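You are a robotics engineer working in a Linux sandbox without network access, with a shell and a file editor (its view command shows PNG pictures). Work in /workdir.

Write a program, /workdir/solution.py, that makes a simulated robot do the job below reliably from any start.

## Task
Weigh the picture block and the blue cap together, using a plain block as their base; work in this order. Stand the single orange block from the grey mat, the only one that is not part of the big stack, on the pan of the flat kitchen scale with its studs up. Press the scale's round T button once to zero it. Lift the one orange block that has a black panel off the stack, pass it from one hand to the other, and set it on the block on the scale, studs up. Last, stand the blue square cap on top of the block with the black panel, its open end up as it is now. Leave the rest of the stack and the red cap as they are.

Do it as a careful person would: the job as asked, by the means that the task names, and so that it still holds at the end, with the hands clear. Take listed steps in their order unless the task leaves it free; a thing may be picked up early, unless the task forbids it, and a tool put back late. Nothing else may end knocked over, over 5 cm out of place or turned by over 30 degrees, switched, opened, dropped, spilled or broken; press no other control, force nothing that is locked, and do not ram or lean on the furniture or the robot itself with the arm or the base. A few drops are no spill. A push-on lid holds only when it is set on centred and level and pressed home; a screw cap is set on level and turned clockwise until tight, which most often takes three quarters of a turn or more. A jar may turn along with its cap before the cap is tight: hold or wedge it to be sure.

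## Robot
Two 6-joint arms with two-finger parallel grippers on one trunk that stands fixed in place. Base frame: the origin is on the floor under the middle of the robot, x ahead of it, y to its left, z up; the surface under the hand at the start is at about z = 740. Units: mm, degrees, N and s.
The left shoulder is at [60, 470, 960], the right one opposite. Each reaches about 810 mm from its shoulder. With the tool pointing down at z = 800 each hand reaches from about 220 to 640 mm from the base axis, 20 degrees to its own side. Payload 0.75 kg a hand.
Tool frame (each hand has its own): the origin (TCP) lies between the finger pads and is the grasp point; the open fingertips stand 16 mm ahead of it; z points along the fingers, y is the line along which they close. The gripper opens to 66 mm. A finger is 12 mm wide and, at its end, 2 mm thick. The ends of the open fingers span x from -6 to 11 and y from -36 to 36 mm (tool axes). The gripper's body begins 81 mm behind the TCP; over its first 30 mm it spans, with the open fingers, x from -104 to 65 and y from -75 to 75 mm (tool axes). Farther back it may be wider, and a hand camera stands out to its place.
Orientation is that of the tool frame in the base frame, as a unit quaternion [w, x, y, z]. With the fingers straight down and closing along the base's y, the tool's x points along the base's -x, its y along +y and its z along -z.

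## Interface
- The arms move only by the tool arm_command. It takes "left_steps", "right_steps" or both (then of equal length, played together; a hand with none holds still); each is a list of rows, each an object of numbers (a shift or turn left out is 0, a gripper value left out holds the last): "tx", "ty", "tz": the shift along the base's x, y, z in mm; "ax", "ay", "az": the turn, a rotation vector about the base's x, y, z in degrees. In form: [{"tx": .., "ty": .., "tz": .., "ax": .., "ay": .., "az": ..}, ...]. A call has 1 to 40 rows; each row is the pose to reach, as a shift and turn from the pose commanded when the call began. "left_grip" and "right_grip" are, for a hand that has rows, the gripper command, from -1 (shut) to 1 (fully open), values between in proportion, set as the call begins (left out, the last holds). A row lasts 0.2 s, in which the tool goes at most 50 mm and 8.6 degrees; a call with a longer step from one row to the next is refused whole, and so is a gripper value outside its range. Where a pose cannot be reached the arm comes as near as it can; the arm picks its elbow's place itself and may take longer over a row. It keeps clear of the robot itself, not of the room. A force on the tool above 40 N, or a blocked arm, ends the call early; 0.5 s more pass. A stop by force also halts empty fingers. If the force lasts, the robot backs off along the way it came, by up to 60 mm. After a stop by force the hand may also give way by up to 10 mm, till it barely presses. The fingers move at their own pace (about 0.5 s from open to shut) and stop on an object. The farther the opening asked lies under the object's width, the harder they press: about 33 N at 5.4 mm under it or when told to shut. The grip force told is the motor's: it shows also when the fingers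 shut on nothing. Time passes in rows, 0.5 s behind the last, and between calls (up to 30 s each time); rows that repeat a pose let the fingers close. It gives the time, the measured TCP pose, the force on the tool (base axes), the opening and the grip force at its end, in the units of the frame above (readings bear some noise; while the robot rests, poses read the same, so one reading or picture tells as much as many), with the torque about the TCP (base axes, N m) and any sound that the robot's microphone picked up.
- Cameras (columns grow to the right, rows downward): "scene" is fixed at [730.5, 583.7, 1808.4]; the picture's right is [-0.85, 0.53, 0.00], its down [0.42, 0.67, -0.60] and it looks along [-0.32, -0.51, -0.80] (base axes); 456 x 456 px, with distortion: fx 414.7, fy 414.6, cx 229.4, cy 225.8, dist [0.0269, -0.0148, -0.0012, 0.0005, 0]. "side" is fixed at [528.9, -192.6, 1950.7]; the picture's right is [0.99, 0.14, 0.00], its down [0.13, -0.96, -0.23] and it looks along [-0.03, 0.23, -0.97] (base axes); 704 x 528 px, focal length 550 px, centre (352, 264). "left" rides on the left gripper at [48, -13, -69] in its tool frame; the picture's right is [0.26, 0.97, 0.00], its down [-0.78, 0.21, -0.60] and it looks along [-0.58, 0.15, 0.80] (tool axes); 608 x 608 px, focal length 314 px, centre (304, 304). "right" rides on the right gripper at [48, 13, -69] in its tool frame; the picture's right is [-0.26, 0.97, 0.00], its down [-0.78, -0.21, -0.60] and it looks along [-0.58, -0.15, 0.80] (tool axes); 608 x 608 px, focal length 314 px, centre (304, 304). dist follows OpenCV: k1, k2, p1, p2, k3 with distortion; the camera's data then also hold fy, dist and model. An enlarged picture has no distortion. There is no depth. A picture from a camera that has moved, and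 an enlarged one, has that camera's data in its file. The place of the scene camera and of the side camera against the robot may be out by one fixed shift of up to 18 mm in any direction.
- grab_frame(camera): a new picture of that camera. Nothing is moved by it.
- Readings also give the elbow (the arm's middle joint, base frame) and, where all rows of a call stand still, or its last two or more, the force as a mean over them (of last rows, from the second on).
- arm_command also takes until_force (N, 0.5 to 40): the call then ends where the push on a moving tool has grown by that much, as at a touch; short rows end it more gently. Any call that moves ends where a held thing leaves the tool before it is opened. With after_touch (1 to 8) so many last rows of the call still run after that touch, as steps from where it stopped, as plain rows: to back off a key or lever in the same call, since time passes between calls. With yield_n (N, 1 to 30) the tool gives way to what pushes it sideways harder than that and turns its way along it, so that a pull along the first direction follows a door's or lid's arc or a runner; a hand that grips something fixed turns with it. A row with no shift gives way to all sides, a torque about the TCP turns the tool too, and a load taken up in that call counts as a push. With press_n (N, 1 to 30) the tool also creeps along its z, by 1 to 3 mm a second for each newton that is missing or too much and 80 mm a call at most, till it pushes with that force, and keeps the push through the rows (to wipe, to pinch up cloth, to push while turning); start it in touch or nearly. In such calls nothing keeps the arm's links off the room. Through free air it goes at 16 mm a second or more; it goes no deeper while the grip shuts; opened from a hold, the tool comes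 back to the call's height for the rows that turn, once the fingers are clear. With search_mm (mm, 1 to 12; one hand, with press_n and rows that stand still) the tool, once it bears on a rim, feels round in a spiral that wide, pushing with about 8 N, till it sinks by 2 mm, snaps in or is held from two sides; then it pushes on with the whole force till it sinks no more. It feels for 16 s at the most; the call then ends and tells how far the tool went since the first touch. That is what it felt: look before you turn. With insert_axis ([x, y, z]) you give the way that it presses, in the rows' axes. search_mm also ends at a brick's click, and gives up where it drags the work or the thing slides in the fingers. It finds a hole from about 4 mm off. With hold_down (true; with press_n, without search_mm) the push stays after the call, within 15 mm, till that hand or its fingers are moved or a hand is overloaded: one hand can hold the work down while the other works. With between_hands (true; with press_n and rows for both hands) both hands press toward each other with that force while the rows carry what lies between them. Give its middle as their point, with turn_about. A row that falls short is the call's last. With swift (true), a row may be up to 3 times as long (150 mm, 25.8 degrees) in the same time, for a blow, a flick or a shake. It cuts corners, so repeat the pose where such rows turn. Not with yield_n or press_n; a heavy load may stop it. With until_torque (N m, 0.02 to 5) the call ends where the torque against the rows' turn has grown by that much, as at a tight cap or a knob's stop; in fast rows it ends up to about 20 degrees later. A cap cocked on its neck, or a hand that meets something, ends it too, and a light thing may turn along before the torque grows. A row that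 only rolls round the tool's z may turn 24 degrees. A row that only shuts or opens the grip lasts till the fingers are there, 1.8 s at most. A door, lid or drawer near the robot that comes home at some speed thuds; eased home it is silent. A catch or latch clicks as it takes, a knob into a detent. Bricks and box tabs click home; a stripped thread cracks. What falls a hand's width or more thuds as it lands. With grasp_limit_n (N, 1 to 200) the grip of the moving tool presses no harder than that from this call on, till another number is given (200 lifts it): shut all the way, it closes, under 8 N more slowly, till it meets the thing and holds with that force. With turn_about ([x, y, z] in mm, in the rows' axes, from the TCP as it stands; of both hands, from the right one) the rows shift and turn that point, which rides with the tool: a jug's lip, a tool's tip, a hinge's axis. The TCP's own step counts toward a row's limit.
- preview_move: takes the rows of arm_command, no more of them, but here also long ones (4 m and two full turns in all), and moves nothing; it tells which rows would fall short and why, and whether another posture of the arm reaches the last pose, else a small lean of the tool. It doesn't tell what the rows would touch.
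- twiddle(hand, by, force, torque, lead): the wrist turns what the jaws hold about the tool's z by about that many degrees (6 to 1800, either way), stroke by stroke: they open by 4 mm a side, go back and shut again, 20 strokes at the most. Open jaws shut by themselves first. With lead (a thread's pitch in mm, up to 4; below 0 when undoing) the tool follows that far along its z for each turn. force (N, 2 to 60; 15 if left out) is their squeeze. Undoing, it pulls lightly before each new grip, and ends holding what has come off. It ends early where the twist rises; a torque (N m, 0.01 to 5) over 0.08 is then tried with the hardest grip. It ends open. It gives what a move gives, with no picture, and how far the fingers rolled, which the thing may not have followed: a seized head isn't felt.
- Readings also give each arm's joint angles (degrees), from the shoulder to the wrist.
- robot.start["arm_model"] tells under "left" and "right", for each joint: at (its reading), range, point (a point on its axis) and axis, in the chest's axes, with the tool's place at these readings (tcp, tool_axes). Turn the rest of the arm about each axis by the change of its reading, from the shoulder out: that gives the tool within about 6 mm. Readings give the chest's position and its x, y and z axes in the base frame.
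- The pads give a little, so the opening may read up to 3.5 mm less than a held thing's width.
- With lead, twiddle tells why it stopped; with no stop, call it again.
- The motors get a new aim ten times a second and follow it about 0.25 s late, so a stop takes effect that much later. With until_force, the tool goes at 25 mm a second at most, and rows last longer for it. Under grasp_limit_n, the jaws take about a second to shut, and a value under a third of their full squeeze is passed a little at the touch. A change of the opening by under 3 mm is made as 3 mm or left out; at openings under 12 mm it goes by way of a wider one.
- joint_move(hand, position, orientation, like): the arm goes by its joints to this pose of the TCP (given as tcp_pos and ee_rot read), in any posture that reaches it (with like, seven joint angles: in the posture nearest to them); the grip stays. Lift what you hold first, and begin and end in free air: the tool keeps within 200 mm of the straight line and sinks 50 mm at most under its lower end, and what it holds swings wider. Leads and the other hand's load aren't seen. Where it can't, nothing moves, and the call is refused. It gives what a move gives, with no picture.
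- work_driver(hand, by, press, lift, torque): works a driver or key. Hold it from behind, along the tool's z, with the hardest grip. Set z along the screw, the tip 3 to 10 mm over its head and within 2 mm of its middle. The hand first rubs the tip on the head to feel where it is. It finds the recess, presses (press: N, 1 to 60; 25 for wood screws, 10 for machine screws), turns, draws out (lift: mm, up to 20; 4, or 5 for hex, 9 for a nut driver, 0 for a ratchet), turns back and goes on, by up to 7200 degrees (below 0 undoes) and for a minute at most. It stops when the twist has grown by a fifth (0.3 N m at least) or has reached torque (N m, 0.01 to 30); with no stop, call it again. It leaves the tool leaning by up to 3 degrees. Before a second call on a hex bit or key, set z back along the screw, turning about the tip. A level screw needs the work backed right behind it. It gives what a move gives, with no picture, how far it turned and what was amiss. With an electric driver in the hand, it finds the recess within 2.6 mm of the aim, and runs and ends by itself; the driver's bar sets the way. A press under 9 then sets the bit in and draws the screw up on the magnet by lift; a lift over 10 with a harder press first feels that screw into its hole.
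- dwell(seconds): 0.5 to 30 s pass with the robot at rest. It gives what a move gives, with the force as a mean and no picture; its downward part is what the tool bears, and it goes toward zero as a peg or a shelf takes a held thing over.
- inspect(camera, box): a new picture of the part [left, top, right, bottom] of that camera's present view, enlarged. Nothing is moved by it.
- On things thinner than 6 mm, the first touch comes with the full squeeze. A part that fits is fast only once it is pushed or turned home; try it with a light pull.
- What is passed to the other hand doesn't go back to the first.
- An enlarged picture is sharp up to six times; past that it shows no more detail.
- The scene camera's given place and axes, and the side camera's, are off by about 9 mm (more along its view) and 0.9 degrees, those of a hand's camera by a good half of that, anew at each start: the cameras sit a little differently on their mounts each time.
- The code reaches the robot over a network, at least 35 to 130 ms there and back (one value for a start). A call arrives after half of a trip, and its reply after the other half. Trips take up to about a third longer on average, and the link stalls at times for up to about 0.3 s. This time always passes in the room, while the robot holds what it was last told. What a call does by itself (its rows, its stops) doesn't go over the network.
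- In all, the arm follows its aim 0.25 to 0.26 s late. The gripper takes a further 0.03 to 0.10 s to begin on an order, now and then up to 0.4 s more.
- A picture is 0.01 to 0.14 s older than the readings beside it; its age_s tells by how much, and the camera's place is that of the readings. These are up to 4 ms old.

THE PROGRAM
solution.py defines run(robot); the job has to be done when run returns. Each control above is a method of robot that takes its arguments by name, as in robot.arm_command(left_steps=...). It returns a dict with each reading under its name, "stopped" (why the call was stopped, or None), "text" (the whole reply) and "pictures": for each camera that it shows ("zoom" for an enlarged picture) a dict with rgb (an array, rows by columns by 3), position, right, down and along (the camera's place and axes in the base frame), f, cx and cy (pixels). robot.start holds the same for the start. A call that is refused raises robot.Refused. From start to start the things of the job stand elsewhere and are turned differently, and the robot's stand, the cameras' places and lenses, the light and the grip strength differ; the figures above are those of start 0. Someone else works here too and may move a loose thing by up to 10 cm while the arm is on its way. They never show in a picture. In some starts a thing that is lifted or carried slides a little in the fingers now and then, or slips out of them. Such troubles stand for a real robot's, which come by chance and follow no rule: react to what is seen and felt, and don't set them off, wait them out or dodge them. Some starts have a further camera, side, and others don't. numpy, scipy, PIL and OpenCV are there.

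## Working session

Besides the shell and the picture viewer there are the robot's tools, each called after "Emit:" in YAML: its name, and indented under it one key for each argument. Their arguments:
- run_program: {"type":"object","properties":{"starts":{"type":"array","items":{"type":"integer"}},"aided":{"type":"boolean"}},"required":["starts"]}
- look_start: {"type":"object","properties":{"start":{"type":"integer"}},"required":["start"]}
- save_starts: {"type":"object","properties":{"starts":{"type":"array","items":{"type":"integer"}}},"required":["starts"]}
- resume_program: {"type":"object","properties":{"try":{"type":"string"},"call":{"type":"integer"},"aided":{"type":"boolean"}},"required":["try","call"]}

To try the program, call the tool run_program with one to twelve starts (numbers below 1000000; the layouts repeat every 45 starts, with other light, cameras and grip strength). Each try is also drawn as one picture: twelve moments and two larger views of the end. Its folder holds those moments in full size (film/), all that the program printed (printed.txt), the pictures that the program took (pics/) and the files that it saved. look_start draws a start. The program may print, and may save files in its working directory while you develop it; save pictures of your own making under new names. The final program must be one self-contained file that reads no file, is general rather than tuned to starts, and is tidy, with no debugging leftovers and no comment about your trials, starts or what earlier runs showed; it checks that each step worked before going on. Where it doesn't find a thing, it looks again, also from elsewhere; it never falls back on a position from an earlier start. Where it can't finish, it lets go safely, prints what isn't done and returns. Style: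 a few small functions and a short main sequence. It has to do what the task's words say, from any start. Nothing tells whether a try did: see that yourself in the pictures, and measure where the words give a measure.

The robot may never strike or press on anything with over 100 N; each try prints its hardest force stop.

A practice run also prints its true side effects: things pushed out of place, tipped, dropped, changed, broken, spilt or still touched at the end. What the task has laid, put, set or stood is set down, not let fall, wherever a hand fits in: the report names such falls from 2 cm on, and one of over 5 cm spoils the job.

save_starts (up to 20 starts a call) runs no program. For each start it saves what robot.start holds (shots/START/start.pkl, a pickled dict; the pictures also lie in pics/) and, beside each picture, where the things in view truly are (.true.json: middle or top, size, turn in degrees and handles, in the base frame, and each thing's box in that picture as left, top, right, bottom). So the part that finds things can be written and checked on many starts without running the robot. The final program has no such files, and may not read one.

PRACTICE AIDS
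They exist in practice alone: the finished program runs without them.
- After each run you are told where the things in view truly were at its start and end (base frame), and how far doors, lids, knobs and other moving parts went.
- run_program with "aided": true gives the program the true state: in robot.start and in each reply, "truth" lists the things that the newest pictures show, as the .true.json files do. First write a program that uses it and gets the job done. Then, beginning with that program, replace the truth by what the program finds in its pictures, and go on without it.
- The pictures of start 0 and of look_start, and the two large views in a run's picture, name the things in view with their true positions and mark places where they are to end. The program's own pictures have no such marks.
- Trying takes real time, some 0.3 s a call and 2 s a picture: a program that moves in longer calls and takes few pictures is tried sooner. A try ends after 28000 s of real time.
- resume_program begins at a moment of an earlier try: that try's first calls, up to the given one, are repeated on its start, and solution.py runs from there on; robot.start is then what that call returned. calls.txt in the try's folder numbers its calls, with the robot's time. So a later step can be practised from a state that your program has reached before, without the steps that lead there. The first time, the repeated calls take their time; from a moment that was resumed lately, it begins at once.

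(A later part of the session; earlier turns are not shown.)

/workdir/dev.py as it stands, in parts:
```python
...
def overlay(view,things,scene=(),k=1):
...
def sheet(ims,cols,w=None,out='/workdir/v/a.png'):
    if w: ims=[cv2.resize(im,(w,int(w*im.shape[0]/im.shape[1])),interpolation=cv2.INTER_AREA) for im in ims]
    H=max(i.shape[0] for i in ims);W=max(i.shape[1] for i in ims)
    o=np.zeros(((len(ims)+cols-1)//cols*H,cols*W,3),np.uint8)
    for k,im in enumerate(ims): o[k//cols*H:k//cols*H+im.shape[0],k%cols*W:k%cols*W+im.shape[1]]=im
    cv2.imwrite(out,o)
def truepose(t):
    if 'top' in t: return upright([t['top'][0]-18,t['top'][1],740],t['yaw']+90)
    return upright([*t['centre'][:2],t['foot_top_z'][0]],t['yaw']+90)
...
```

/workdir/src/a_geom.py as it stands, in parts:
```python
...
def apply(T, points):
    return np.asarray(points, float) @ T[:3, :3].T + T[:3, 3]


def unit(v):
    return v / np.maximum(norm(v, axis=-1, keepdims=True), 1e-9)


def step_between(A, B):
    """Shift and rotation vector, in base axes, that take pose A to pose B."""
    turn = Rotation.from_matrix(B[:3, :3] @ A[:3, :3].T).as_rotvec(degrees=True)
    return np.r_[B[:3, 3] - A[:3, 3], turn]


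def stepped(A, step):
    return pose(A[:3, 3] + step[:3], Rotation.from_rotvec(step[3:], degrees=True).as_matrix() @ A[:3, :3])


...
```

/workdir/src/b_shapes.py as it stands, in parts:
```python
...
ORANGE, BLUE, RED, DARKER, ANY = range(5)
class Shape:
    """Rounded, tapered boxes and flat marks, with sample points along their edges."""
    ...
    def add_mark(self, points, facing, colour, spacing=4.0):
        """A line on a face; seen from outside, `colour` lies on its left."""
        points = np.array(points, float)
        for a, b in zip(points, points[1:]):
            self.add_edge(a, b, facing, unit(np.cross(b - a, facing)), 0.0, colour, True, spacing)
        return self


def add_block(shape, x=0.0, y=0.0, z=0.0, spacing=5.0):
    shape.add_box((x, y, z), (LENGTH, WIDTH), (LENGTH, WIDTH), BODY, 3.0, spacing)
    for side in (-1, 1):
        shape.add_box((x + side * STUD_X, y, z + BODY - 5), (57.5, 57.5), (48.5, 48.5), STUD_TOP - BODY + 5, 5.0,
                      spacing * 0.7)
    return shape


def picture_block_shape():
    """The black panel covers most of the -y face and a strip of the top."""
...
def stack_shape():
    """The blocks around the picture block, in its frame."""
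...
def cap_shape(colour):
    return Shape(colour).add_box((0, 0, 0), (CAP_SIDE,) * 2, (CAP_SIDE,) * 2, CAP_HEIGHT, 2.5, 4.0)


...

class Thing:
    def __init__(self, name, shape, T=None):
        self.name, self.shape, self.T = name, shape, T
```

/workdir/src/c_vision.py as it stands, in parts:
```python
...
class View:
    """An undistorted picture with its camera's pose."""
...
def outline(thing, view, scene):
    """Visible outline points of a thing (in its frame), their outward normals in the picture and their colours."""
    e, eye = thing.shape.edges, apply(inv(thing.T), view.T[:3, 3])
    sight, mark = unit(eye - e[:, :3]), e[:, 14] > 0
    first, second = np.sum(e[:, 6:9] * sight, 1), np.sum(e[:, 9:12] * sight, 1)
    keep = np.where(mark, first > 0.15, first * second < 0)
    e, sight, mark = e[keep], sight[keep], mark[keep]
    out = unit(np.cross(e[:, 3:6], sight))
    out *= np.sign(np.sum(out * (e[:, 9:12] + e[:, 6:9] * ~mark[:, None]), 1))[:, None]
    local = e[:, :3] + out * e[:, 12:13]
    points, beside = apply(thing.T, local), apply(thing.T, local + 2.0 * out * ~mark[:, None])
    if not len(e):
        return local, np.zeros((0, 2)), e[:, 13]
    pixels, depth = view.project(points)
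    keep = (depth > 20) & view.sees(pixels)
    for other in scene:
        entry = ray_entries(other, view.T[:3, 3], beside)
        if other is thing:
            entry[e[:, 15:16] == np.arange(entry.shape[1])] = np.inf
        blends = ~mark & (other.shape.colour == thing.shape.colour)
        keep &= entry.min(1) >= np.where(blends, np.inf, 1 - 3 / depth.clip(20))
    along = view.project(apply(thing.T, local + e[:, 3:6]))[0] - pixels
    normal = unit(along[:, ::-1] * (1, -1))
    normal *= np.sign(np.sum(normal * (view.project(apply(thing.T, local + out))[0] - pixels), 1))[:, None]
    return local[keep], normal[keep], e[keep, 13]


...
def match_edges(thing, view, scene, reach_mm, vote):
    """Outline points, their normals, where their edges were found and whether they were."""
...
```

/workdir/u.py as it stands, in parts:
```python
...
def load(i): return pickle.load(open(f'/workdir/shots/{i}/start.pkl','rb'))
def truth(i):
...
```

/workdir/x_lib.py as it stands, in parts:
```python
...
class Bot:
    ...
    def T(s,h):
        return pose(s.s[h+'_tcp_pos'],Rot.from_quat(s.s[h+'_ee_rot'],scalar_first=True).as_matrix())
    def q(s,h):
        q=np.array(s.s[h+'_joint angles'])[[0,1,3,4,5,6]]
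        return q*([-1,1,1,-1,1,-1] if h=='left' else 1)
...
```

View /workdir/v/a.png

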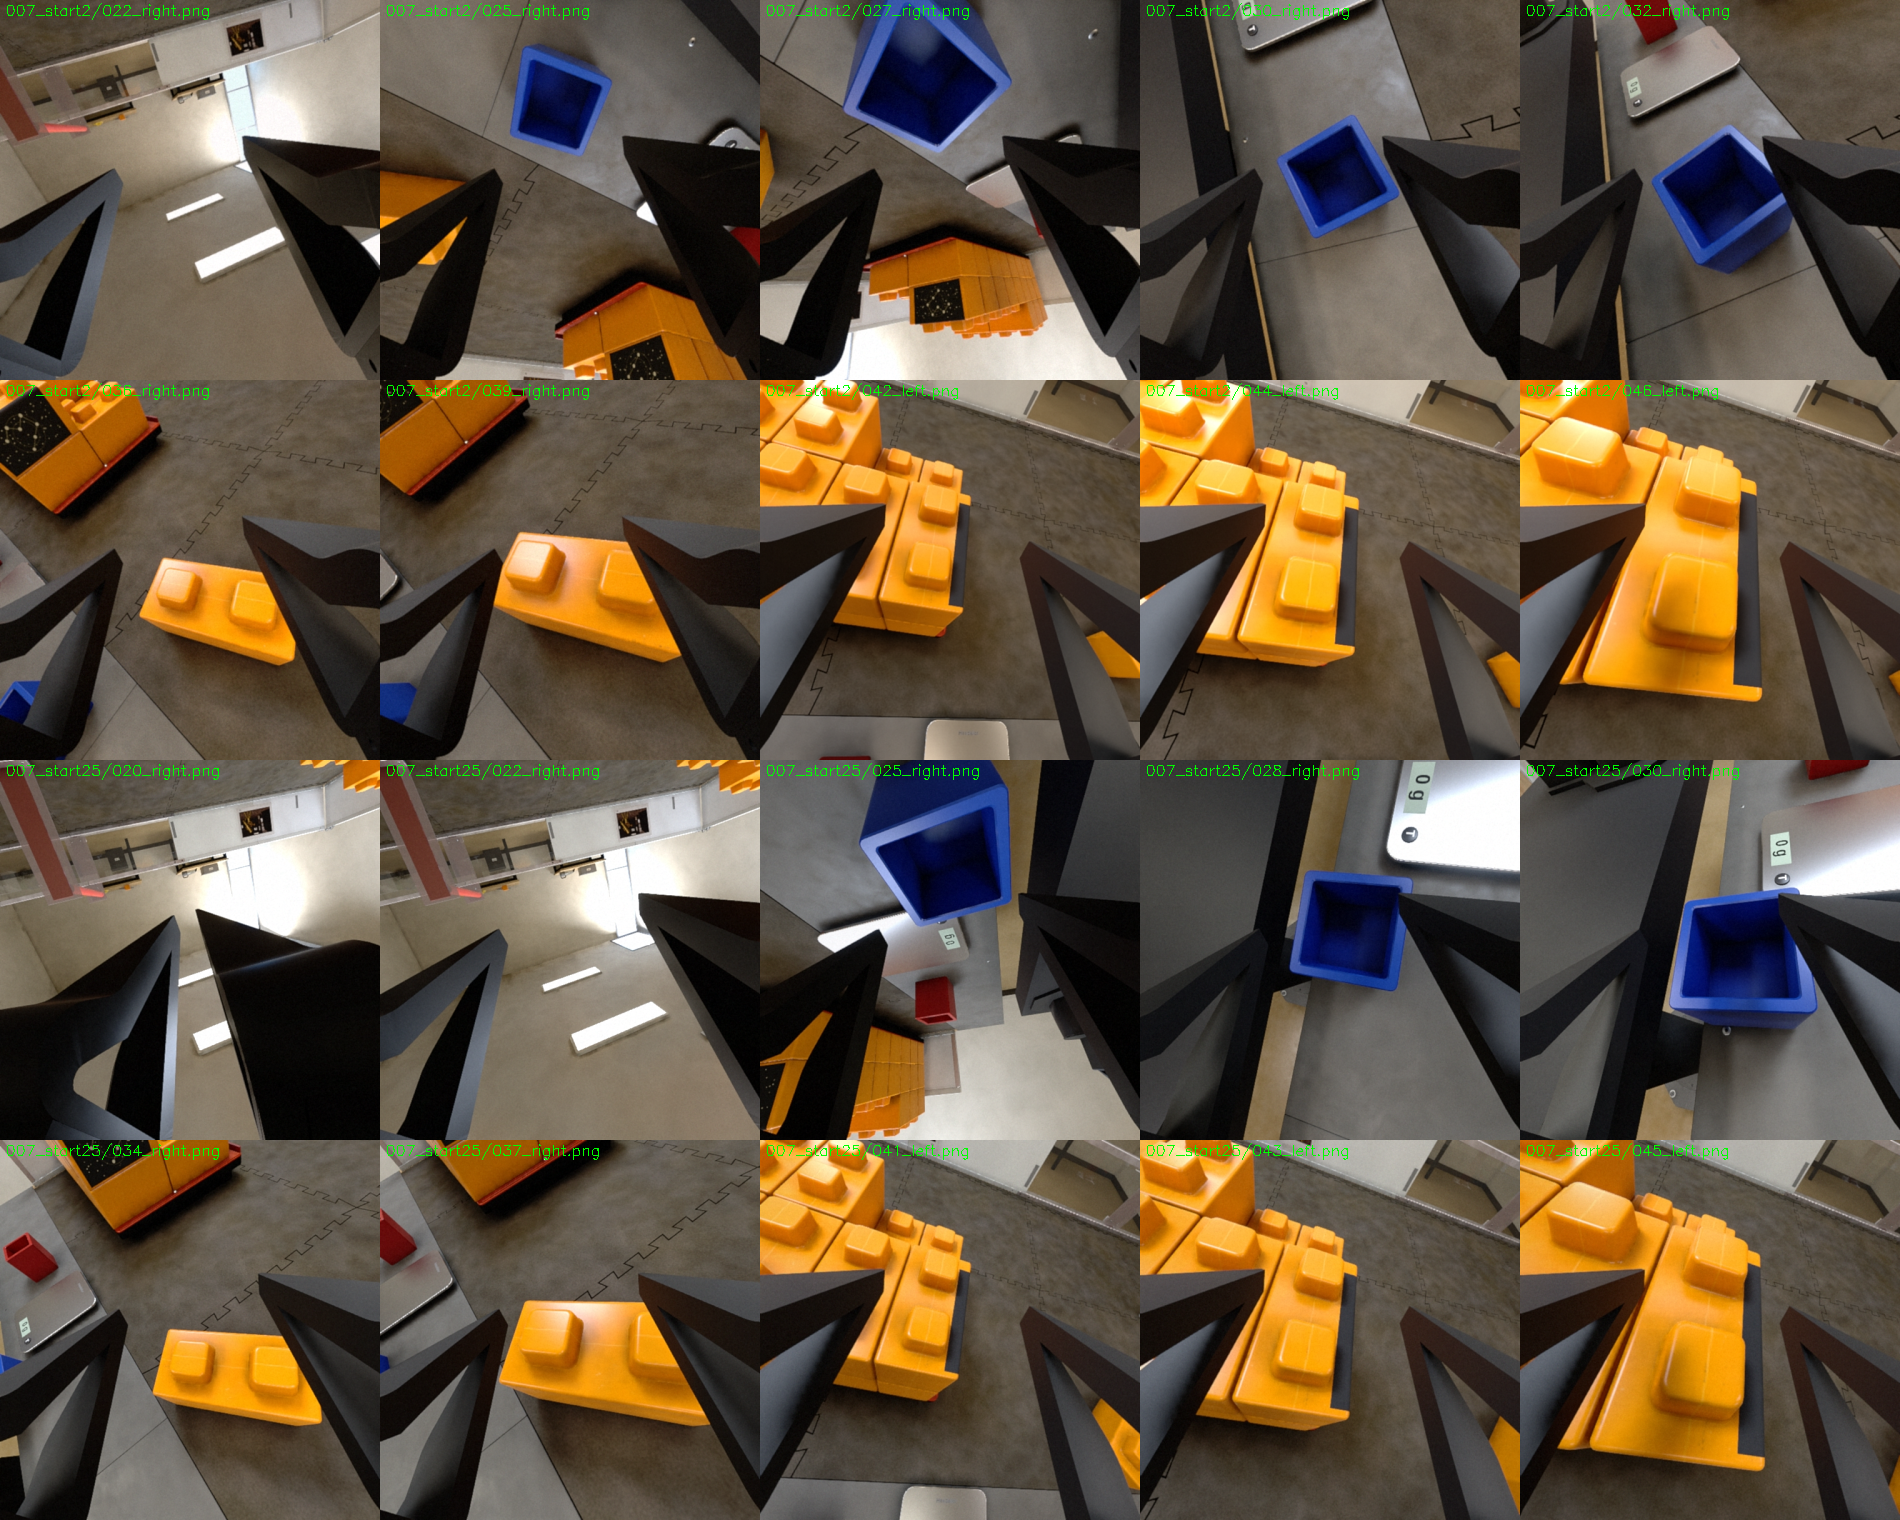

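```bash
cd /workdir; ls runs/007_start1; cat > t2.py <<'E'
from dev import *
import pickle
from scipy.optimize import least_squares
logs={s:pickle.load(open(f'runs/007_start{s}/log.pkl','rb')) for s in (1,2,5,7,13,19,21,25)}
def lines(p): 
    return [((p[2],p[3],-30),(p[0],p[1],16)),((p[4],p[5],p[6]),(p[4]-8,p[5],p[7])),((p[8],p[9],16),(p[10],p[11],-30))]
def shape(p,w):
    s=Shape(ANY)
    for sg in (1,-1):
        for k,(a,b) in enumerate(lines(p)):
            a,b=[np.array([q[0],sg*(q[1]+w/2),q[2]]) for q in (a,b)]
            if k==0: b=a+(b-a)*.95
            if k==2: a=b+(a-b)*.95
            if w<30 and k: continue
            if sg==1: a,b=b,a
            n=len(s.edges)
            s.add_mark([a,b],unit(np.array([48,0,-69])-(a+b)/2),DARKER,1.0 if k==1 else 2.5)
            s.edges[n:,15]=-(10+k*2+(sg>0))
    return s
p=np.array([10,2,22,15,9,0,16,16,0,0,-18,2.])
G={}
for s,log in logs.items():
    for e in log:
        if e['tag']=='finger':
            v=View(e['p'],e['h']);v.T=inv(e['T'])@v.T;v.T0=v.T.copy();v.w=e['w'];G.setdefault((s,e['h']),[]).append(v)
for it in range(4):
    obs=[]
    for gi,(k,vs) in enumerate(G.items()):
        for v in vs:
            t=Thing('f',shape(p,v.w),np.eye(4));T=v.T.copy()
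            if it==0: fit([t],[v],{v:np.array([3,3,3,.3,.3,.3])},reach=9)
            m=match_edges(t,v,[t],2.5 if it<2 else 1.2,False);v.T=T;v.t=t
            ids=np.array([t.shape.edges[np.argmin(norm(t.shape.edges[:,:3]-q,axis=1)),15] for q in m[0]])
            for i in np.unique(ids):
                r=(ids==i)&m[3];j=int(-i-10)
                obs.append((gi,v,j//2,1 if j%2 else -1,np.c_[(m[2][r]-v.centre)/v.f,np.ones(r.sum())]))
    def res(x):
        L=lines(x[:12]);o=[]
        Ts=[inv(stepped(vs[0].T0,x[12+6*g:18+6*g])) for g,vs in enumerate(G.values())]
        for gi,v,k,sg,r in obs:
            a,b=apply(Ts[gi],[[q[0],sg*(q[1]+v.w/2),q[2]] for q in L[k]]);n=np.cross(a,b);o.append(r@n/norm(n[:2])*v.f)
        o=np.concatenate(o);o=np.sign(o)*np.sqrt(np.log1p(o**2))*.3
        return np.r_[o,(x[12:].reshape(-1,6)/[3,3,3,.3,.3,.3]).ravel(),(x[:12]-[10,2,22,15,9,0,16,16,0,0,-18,2.])/3,(x[[5,9]])/.3,(x[6]+x[7]-32)/.3]
    x=np.r_[p,np.zeros(6*len(G))] if it==0 else x
    r=least_squares(res,x,max_nfev=15);x=r.x;p=x[:12]
    for g,vs in enumerate(G.values()):
        for v in vs: v.T=stepped(v.T0,x[12+6*g:18+6*g])
    print(np.round(p,2).tolist(),np.median(abs(r.fun))/.3)
print(x[12:].reshape(-1,6),x[12:].reshape(-1,6).mean(0))
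ims=[overlay(v,[Thing('f',shape(p,v.w),np.eye(4))])[150:450] for vs in list(G.values())[:3] for v in vs[1:]]
sheet(ims,3)
E
time python3 t2.py
```

```text
calls.txt
film
film.png
log.pkl
pics
printed.txt
solution.pyTraceback (most recent call last):
  File "/workdir/t2.py", line 31, in <module>
    if it==0: fit([t],[v],{v:np.array([3,3,3,.3,.3,.3])},reach=9)
              ~~~^^^^^^^^^^^^^^^^^^^^^^^^^^^^^^^^^^^^^^^^^^^^^^^^
  File "<string>", line 336, in fit
  File "<string>", line 297, in match_edges
  File "<string>", line 258, in outline
    return umr_minimum(a, axis, None, out, keepdims, initial, where)
ValueError: zero-size array to reduction operation minimum which has no identity

real	0m2.038s
user	0m0.854s
sys	0m0.747s
```

View /workdir/v/a.png

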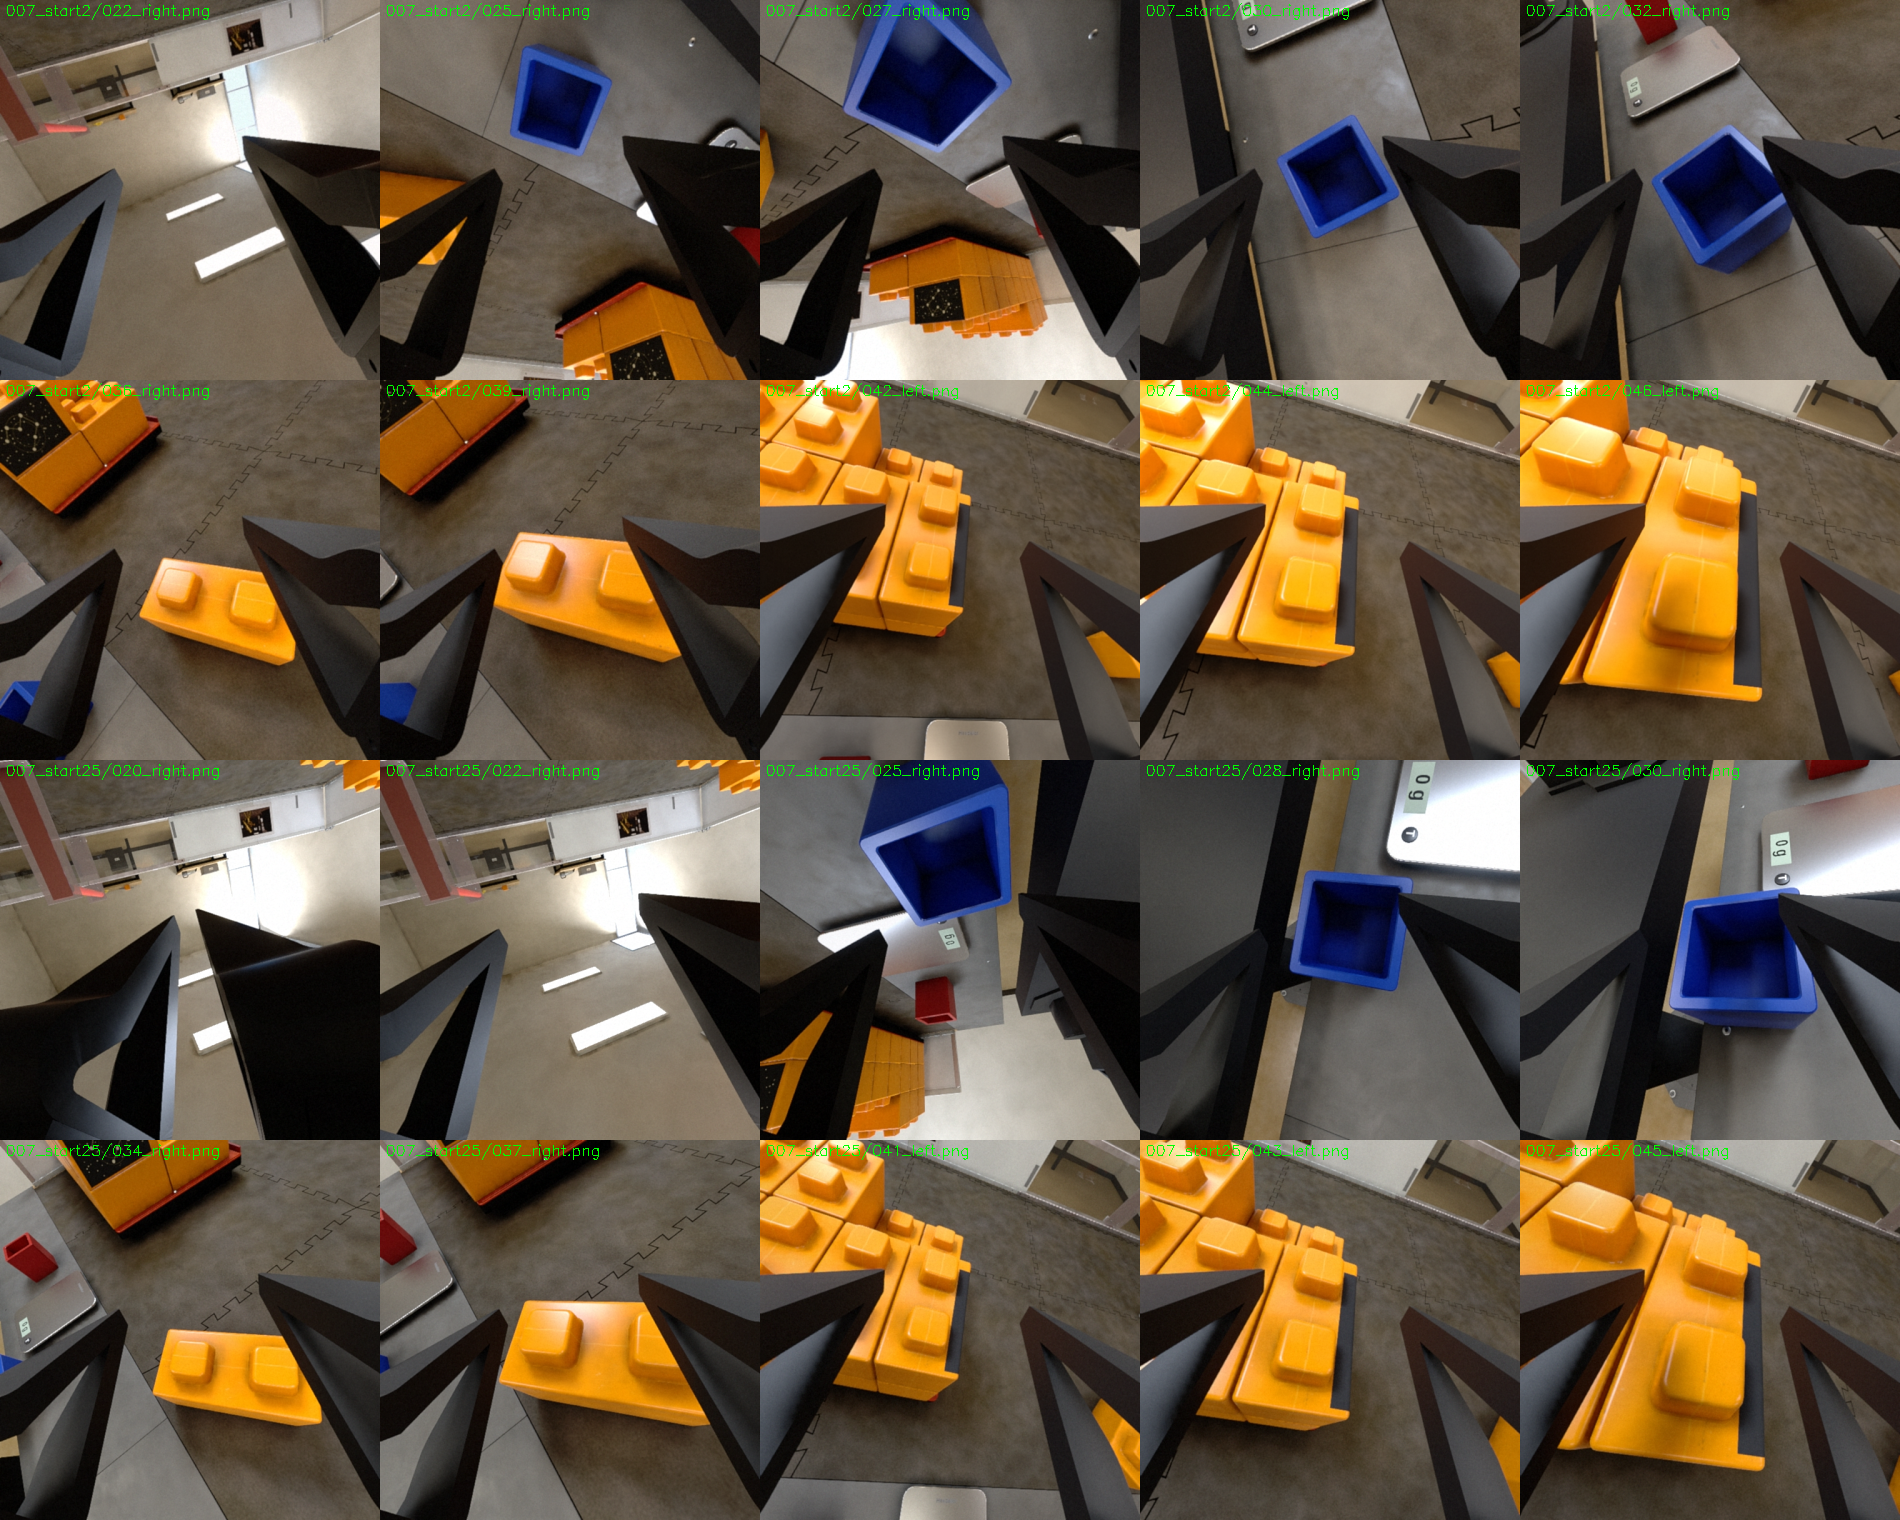

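```bash
cd /workdir; sed -i 's/keep &= entry.min(1) >=/keep \&= entry.min(1, initial=np.inf) >=/' src/c_vision.py; sed -i 's/if sg==1: a,b=b,a/if sg==-1: a,b=b,a/' t2.py; time python3 t2.py
```

```text
[9.29, 1.58, 18.64, 21.85, 8.95, 0.1, 15.97, 15.98, -0.3, -0.04, -16.91, 4.42] 0.19518244044520902
[9.28, 1.57, 18.59, 21.95, 8.9, 0.09, 15.94, 16.02, -0.4, -0.05, -16.85, 4.47] 0.18094904700550107
[9.27, 1.61, 18.58, 21.98, 8.92, 0.07, 15.94, 16.01, -0.39, -0.06, -16.79, 4.42] 0.17038641639252092
[9.26, 1.62, 18.58, 21.99, 8.91, 0.06, 15.94, 16.02, -0.41, -0.06, -16.76, 4.4] 0.1707342162382248
[[  3.5  -0.3  -2.3  -0.   -0.1  -0.1]
 [ -1.6   1.9 -10.6   0.   -0.3  -0. ]
 [ -5.9  -1.2   4.9   0.1  -0.2  -0.1]
 [  1.2   4.1  -4.    0.    0.1   0. ]
 [  5.   -1.2   0.8   0.2   0.2  -0. ]
 [ -5.4  -2.7   5.6   0.2   0.1  -0.1]
 [  2.8  -8.2   3.5   0.    0.    0. ]
 [  0.4  -3.9   4.    0.   -0.2   0. ]
 [  5.3  -0.3  -2.4   0.1   0.1  -0.1]
 [  2.6   2.    0.6   0.1   0.4  -0.2]
 [  5.9   5.3  -3.5   0.2   0.   -0.1]
 [ -2.5   2.4  -1.8   0.1   0.   -0.2]
 [ -3.9  -0.7   8.5   0.   -0.1   0.1]
 [  1.4  -1.7  -4.4   0.2  -0.1  -0.1]
 [ -5.   -1.6   6.7   0.3   0.1  -0. ]
 [ -0.4  -0.9   2.   -0.1   0.1   0.3]] [ 0.2 -0.4  0.5  0.1  0.  -0. ]
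real	0m53.520s
user	0m55.832s
sys	0m0.615s
```

View /workdir/v/a.png

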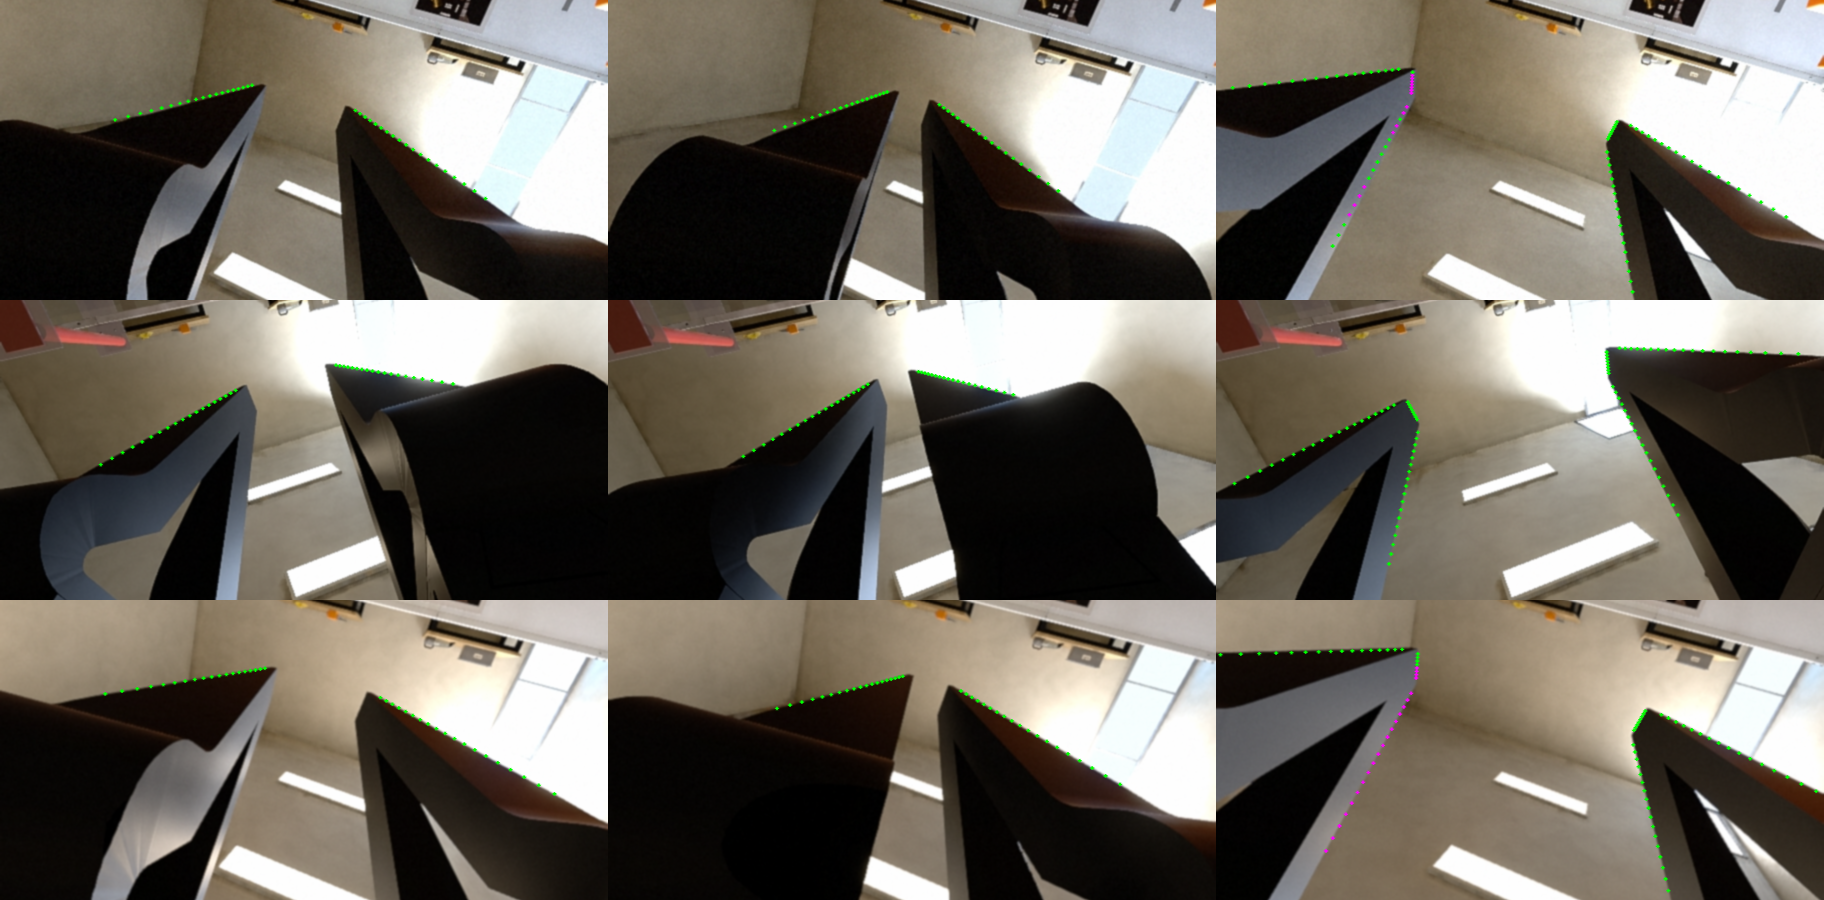

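```bash
cd /workdir; python3 - <<'E'
s=open('src/b_shapes.py').read()
s=s.replace('''class Thing:''','''def finger_lines(width):
    """The outline of the two fingers as their camera sees it, in the tool frame."""
    line = np.array([(18.6, 22.0, -30), (9.26, 1.6, 16), (8.9, 0.05, 16), (-0.4, 0, 16), (-16.8, 4.4, -30)])
    line[:, 1] += width / 2
    return line, line[::-1] * (1, -1, 1)


def finger_shape(width, mount):
    """The fingers' outline in the frame of a camera on this mount."""
    shape = Shape(ANY)
    for line in finger_lines(width):
        line = apply(inv(mount), line)
        for a, b in zip(line, line[1:]):
            if norm(b - a) > 3:
                shape.add_mark([a, b], -unit(a + b), ANY, 2.0 if norm(b - a) > 20 else 1.0)
    return shape


class Thing:''')
open('src/b_shapes.py','w').write(s)
E
cat > t3.py <<'E'
from dev import *
import pickle,copy
logs={s:pickle.load(open(f'runs/007_start{s}/log.pkl','rb')) for s in (1,2,5,7,13,19,21,25)}
def mask(v,mount,w):
    for line in finger_lines(w):
        sg=np.sign(line[0,1])
        for pts in (np.vstack([line,[[30,sg*(w/2+28),-45],[-26,sg*(w/2+6),-58],[-26,sg*(w/2+28),-58],[30,sg*(w/2+3),-45]]]),):
            l=apply(inv(mount),pts);px=v.f*l[:,:2]/l[:,2:].clip(3)+v.centre
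            hull=cv2.convexHull(np.rint(px).astype(np.int32));cv2.fillConvexPoly(v.free,hull,0);cv2.polylines(v.free,[hull],True,0,7)
data=[]
for s,log in logs.items():
    T=truth(s)
    for h in ('left','right'):
        es=[e for e in log if e['h']==h and e['w']>60]
        vs=[View(e['p'],h) for e in es];mount=inv(es[0]['T'])@vs[0].T
        for v in vs: v.T=np.eye(4)
        f=Thing('f',finger_shape(es[0]['w'],mount),np.eye(4))
        out=[]
        for sub in (vs[:1],vs[1:2],vs[-1:],vs):
            f.T=np.eye(4);r=fit([f],sub,{f:[4,4,4,.35,.35,.35]},reach=12);M=mount@inv(f.T);out.append(step_between(mount,M)[:3])
        print(s,h,*out,round(r[0][0],2))
        for e,v in zip(es,vs):
            if e['tag']=='finger': continue
            v.T=e['T']@M;mask(v,M,66)
            if e['tag']=='blue': ts=[Thing('c',cap_shape(BLUE),truepose(T['blue']))]
            if e['tag']=='block': ts=[Thing('c',add_block(Shape(ORANGE)),truepose(T['block']))]
            if e['tag']=='star': ts=[Thing('c',picture_block_shape(),truepose(T['star'])),Thing('k',stack_shape(),truepose(T['star']))]
            T0=v.T.copy()
            r=fit(ts,[v],{v:HAND_CAMERA})
            if s in (1,2,5): print('     ',e['tag'],np.round(r[0],2),step_between(e['T'],v.T@inv(M)))
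            data.append((e['tag'],v,ts,T0))
pickle.dump([(t,v.__dict__,ts[0].T,T0) for t,v,ts,T0 in data],open('v/data.pkl','wb'))
E
time python3 t3.py
```

```text
1 left [1.5 2.4 3.8] [ 3.9 -0.7 -3.5] [ 3.9 -0.7 -3.5] [ 4.  -0.9 -3.5] 0.99
      star [ 1. 93.] [ 6.5 13.9 -6.6 -1.1  2.4  1.1]
      star [ 0.8 82. ] [ 5.5 14.1 -8.5 -0.7  1.6  1.6]
      star [ 0.9 57. ] [ 7.3 16.7 -4.6 -1.   1.6  2. ]
1 right [ -1.7   2.1 -10.7] [ -1.8   2.1 -10.6] [-1.   2.  -5.9] [ -1.5   2.2 -10.7] 0.96
      blue [ 0.6 43. ] [-0.5  0.1  4.   0.7 -2.1  0.2]
      blue [ 1. 69.] [-0.2 -1.8 -4.3  0.  -1.4  1. ]
      blue [  1. 110.] [-2.1 -2.9 -5.1 -0.5 -1.7  1.3]
      block [  0.9 118. ] [-1.2 -3.6 -1.3 -0.8 -0.7  0.6]
      block [ 0.9 76. ] [-2.  -0.5 -2.9 -1.1 -0.5  0.8]
2 left [-6.2 -1.3  4.7] [-1.  -6.6 -4.1] [-6.3 -1.2  4.7] [-6.3 -1.3  4.8] 0.98
      star [ 0.9 87. ] [ 1.   2.9 -0.8 -0.1  0.1 -0.5]
      star [ 0.8 81. ] [ 1.1  2.9 -0.9 -0.1  0.1 -0.5]
      star [ 0.9 61. ] [ 0.4  3.5  0.6 -0.2  0.2 -0.5]
2 right [ 1.4  4.3 -3.9] [ 1.3  4.3 -3.6] [ 1.2  4.3 -3.8] [ 1.2  4.5 -3.8] 0.96
      blue [  1. 124.] [-4.3  5.6  1.6  0.8 -1.1 -1.9]
      blue [ 1. 99.] [-1.   1.7  3.4  1.8 -0.  -2.5]
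      blue [ 1. 76.] [ 1.1 -0.6  0.2 -0.2  0.8 -2.2]
      blue [ 1. 92.] [ 1.4 -5.6 -3.1  0.7  3.6 -1.4]
      block [  1. 126.] [-4.1 -4.7  0.2  1.3  0.4 -2.5]
      block [  1. 104.] [-3.8 -5.2 -1.1  0.9  0.7 -2.6]
5 left [2.6 1.6 7.3] [ 4.9 -1.5  0.8] [ 4.9 -1.5  0.8] [ 4.9 -1.4  0.7] 1.0
      star [ 0.8 74. ] [ 6.6 11.1 -7.7 -3.3  2.4  2.3]
      star [ 0.8 81. ] [ 5.  12.6 -8.8 -3.5  1.7  2.6]
      star [ 0.9 55. ] [ 5.9 14.2 -6.  -3.5  1.9  2.8]
5 right [-5.2 -2.7  5.6] [-5.2 -2.7  5.7] [-5.3 -2.7  5.5] [-5.4 -2.5  5.6] 0.98
      blue [  1. 124.] [-1.3 -0.4 -0.4  0.4 -0.7 -0.2]
      blue [ 1. 98.] [-0.4 -1.1 -1.4  0.5 -0.9 -0. ]
      blue [ 1. 80.] [-0.2 -1.4 -1.4  0.4  0.  -0.5]
      blue [  1. 124.] [ 1.  -3.3 -1.4  0.9  0.6 -0. ]
      block [  1. 116.] [ 0.8 -1.7 -1.6  0.4  0.   0.4]
      block [  1. 116.] [ 0.  -1.3 -1.6  0.3  0.   0.3]
7 left [ 1.1 -5.6  8.5] [ 2.6 -8.5  3.2] [ 2.6 -8.5  3.1] [ 2.6 -8.6  3.2] 0.98
7 right [ 0.2 -3.8  3.9] [ 0.1 -3.7  4. ] [ 0.1 -3.7  4. ] [ 0.2 -3.8  4.1] 0.97
13 left [3.2 2.9 3.5] [ 5.6 -0.3 -3.8] [ 5.6 -0.3 -3.8] [ 5.6 -0.3 -4. ] 1.0
13 right [3.  2.  0.7] [2.9 2.  0.7] [2.9 2.  0.6] [2.5 2.3 0.4] 0.99
19 left [ 5.7  4.8 -3.9] [ 5.6  4.9 -3.8] [ 5.6  4.8 -3.8] [ 5.6  4.9 -3.9] 0.99
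19 right [-2.6  2.3 -1.8] [-2.7  2.3 -1.8] [-2.6  2.3 -1.9] [-2.7  2.3 -1.9] 0.97
21 left [-3.9 -0.8  8.2] [-2.1 -3.8  1.7] [-4.  -0.8  8.3] [-3.9 -0.8  8.5] 0.98
21 right [ 1.3 -1.7 -5.1] [ 1.2 -1.7 -5.1] [ 1.2 -1.7 -5.2] [ 1.4 -1.5 -5. ] 0.98
25 left [-4.6 -1.7  6.8] [-4.7 -1.7  6.9] [-3.4 -3.8  2.4] [-4.8 -1.5  6.8] 0.97
25 right [-0.5 -0.8  2.2] [-0.6 -0.6  2.2] [-0.6 -0.7  2.1] [-0.7 -0.5  2.1] 0.97
real	0m9.088s
user	0m7.520s
sys	0m1.540s
```

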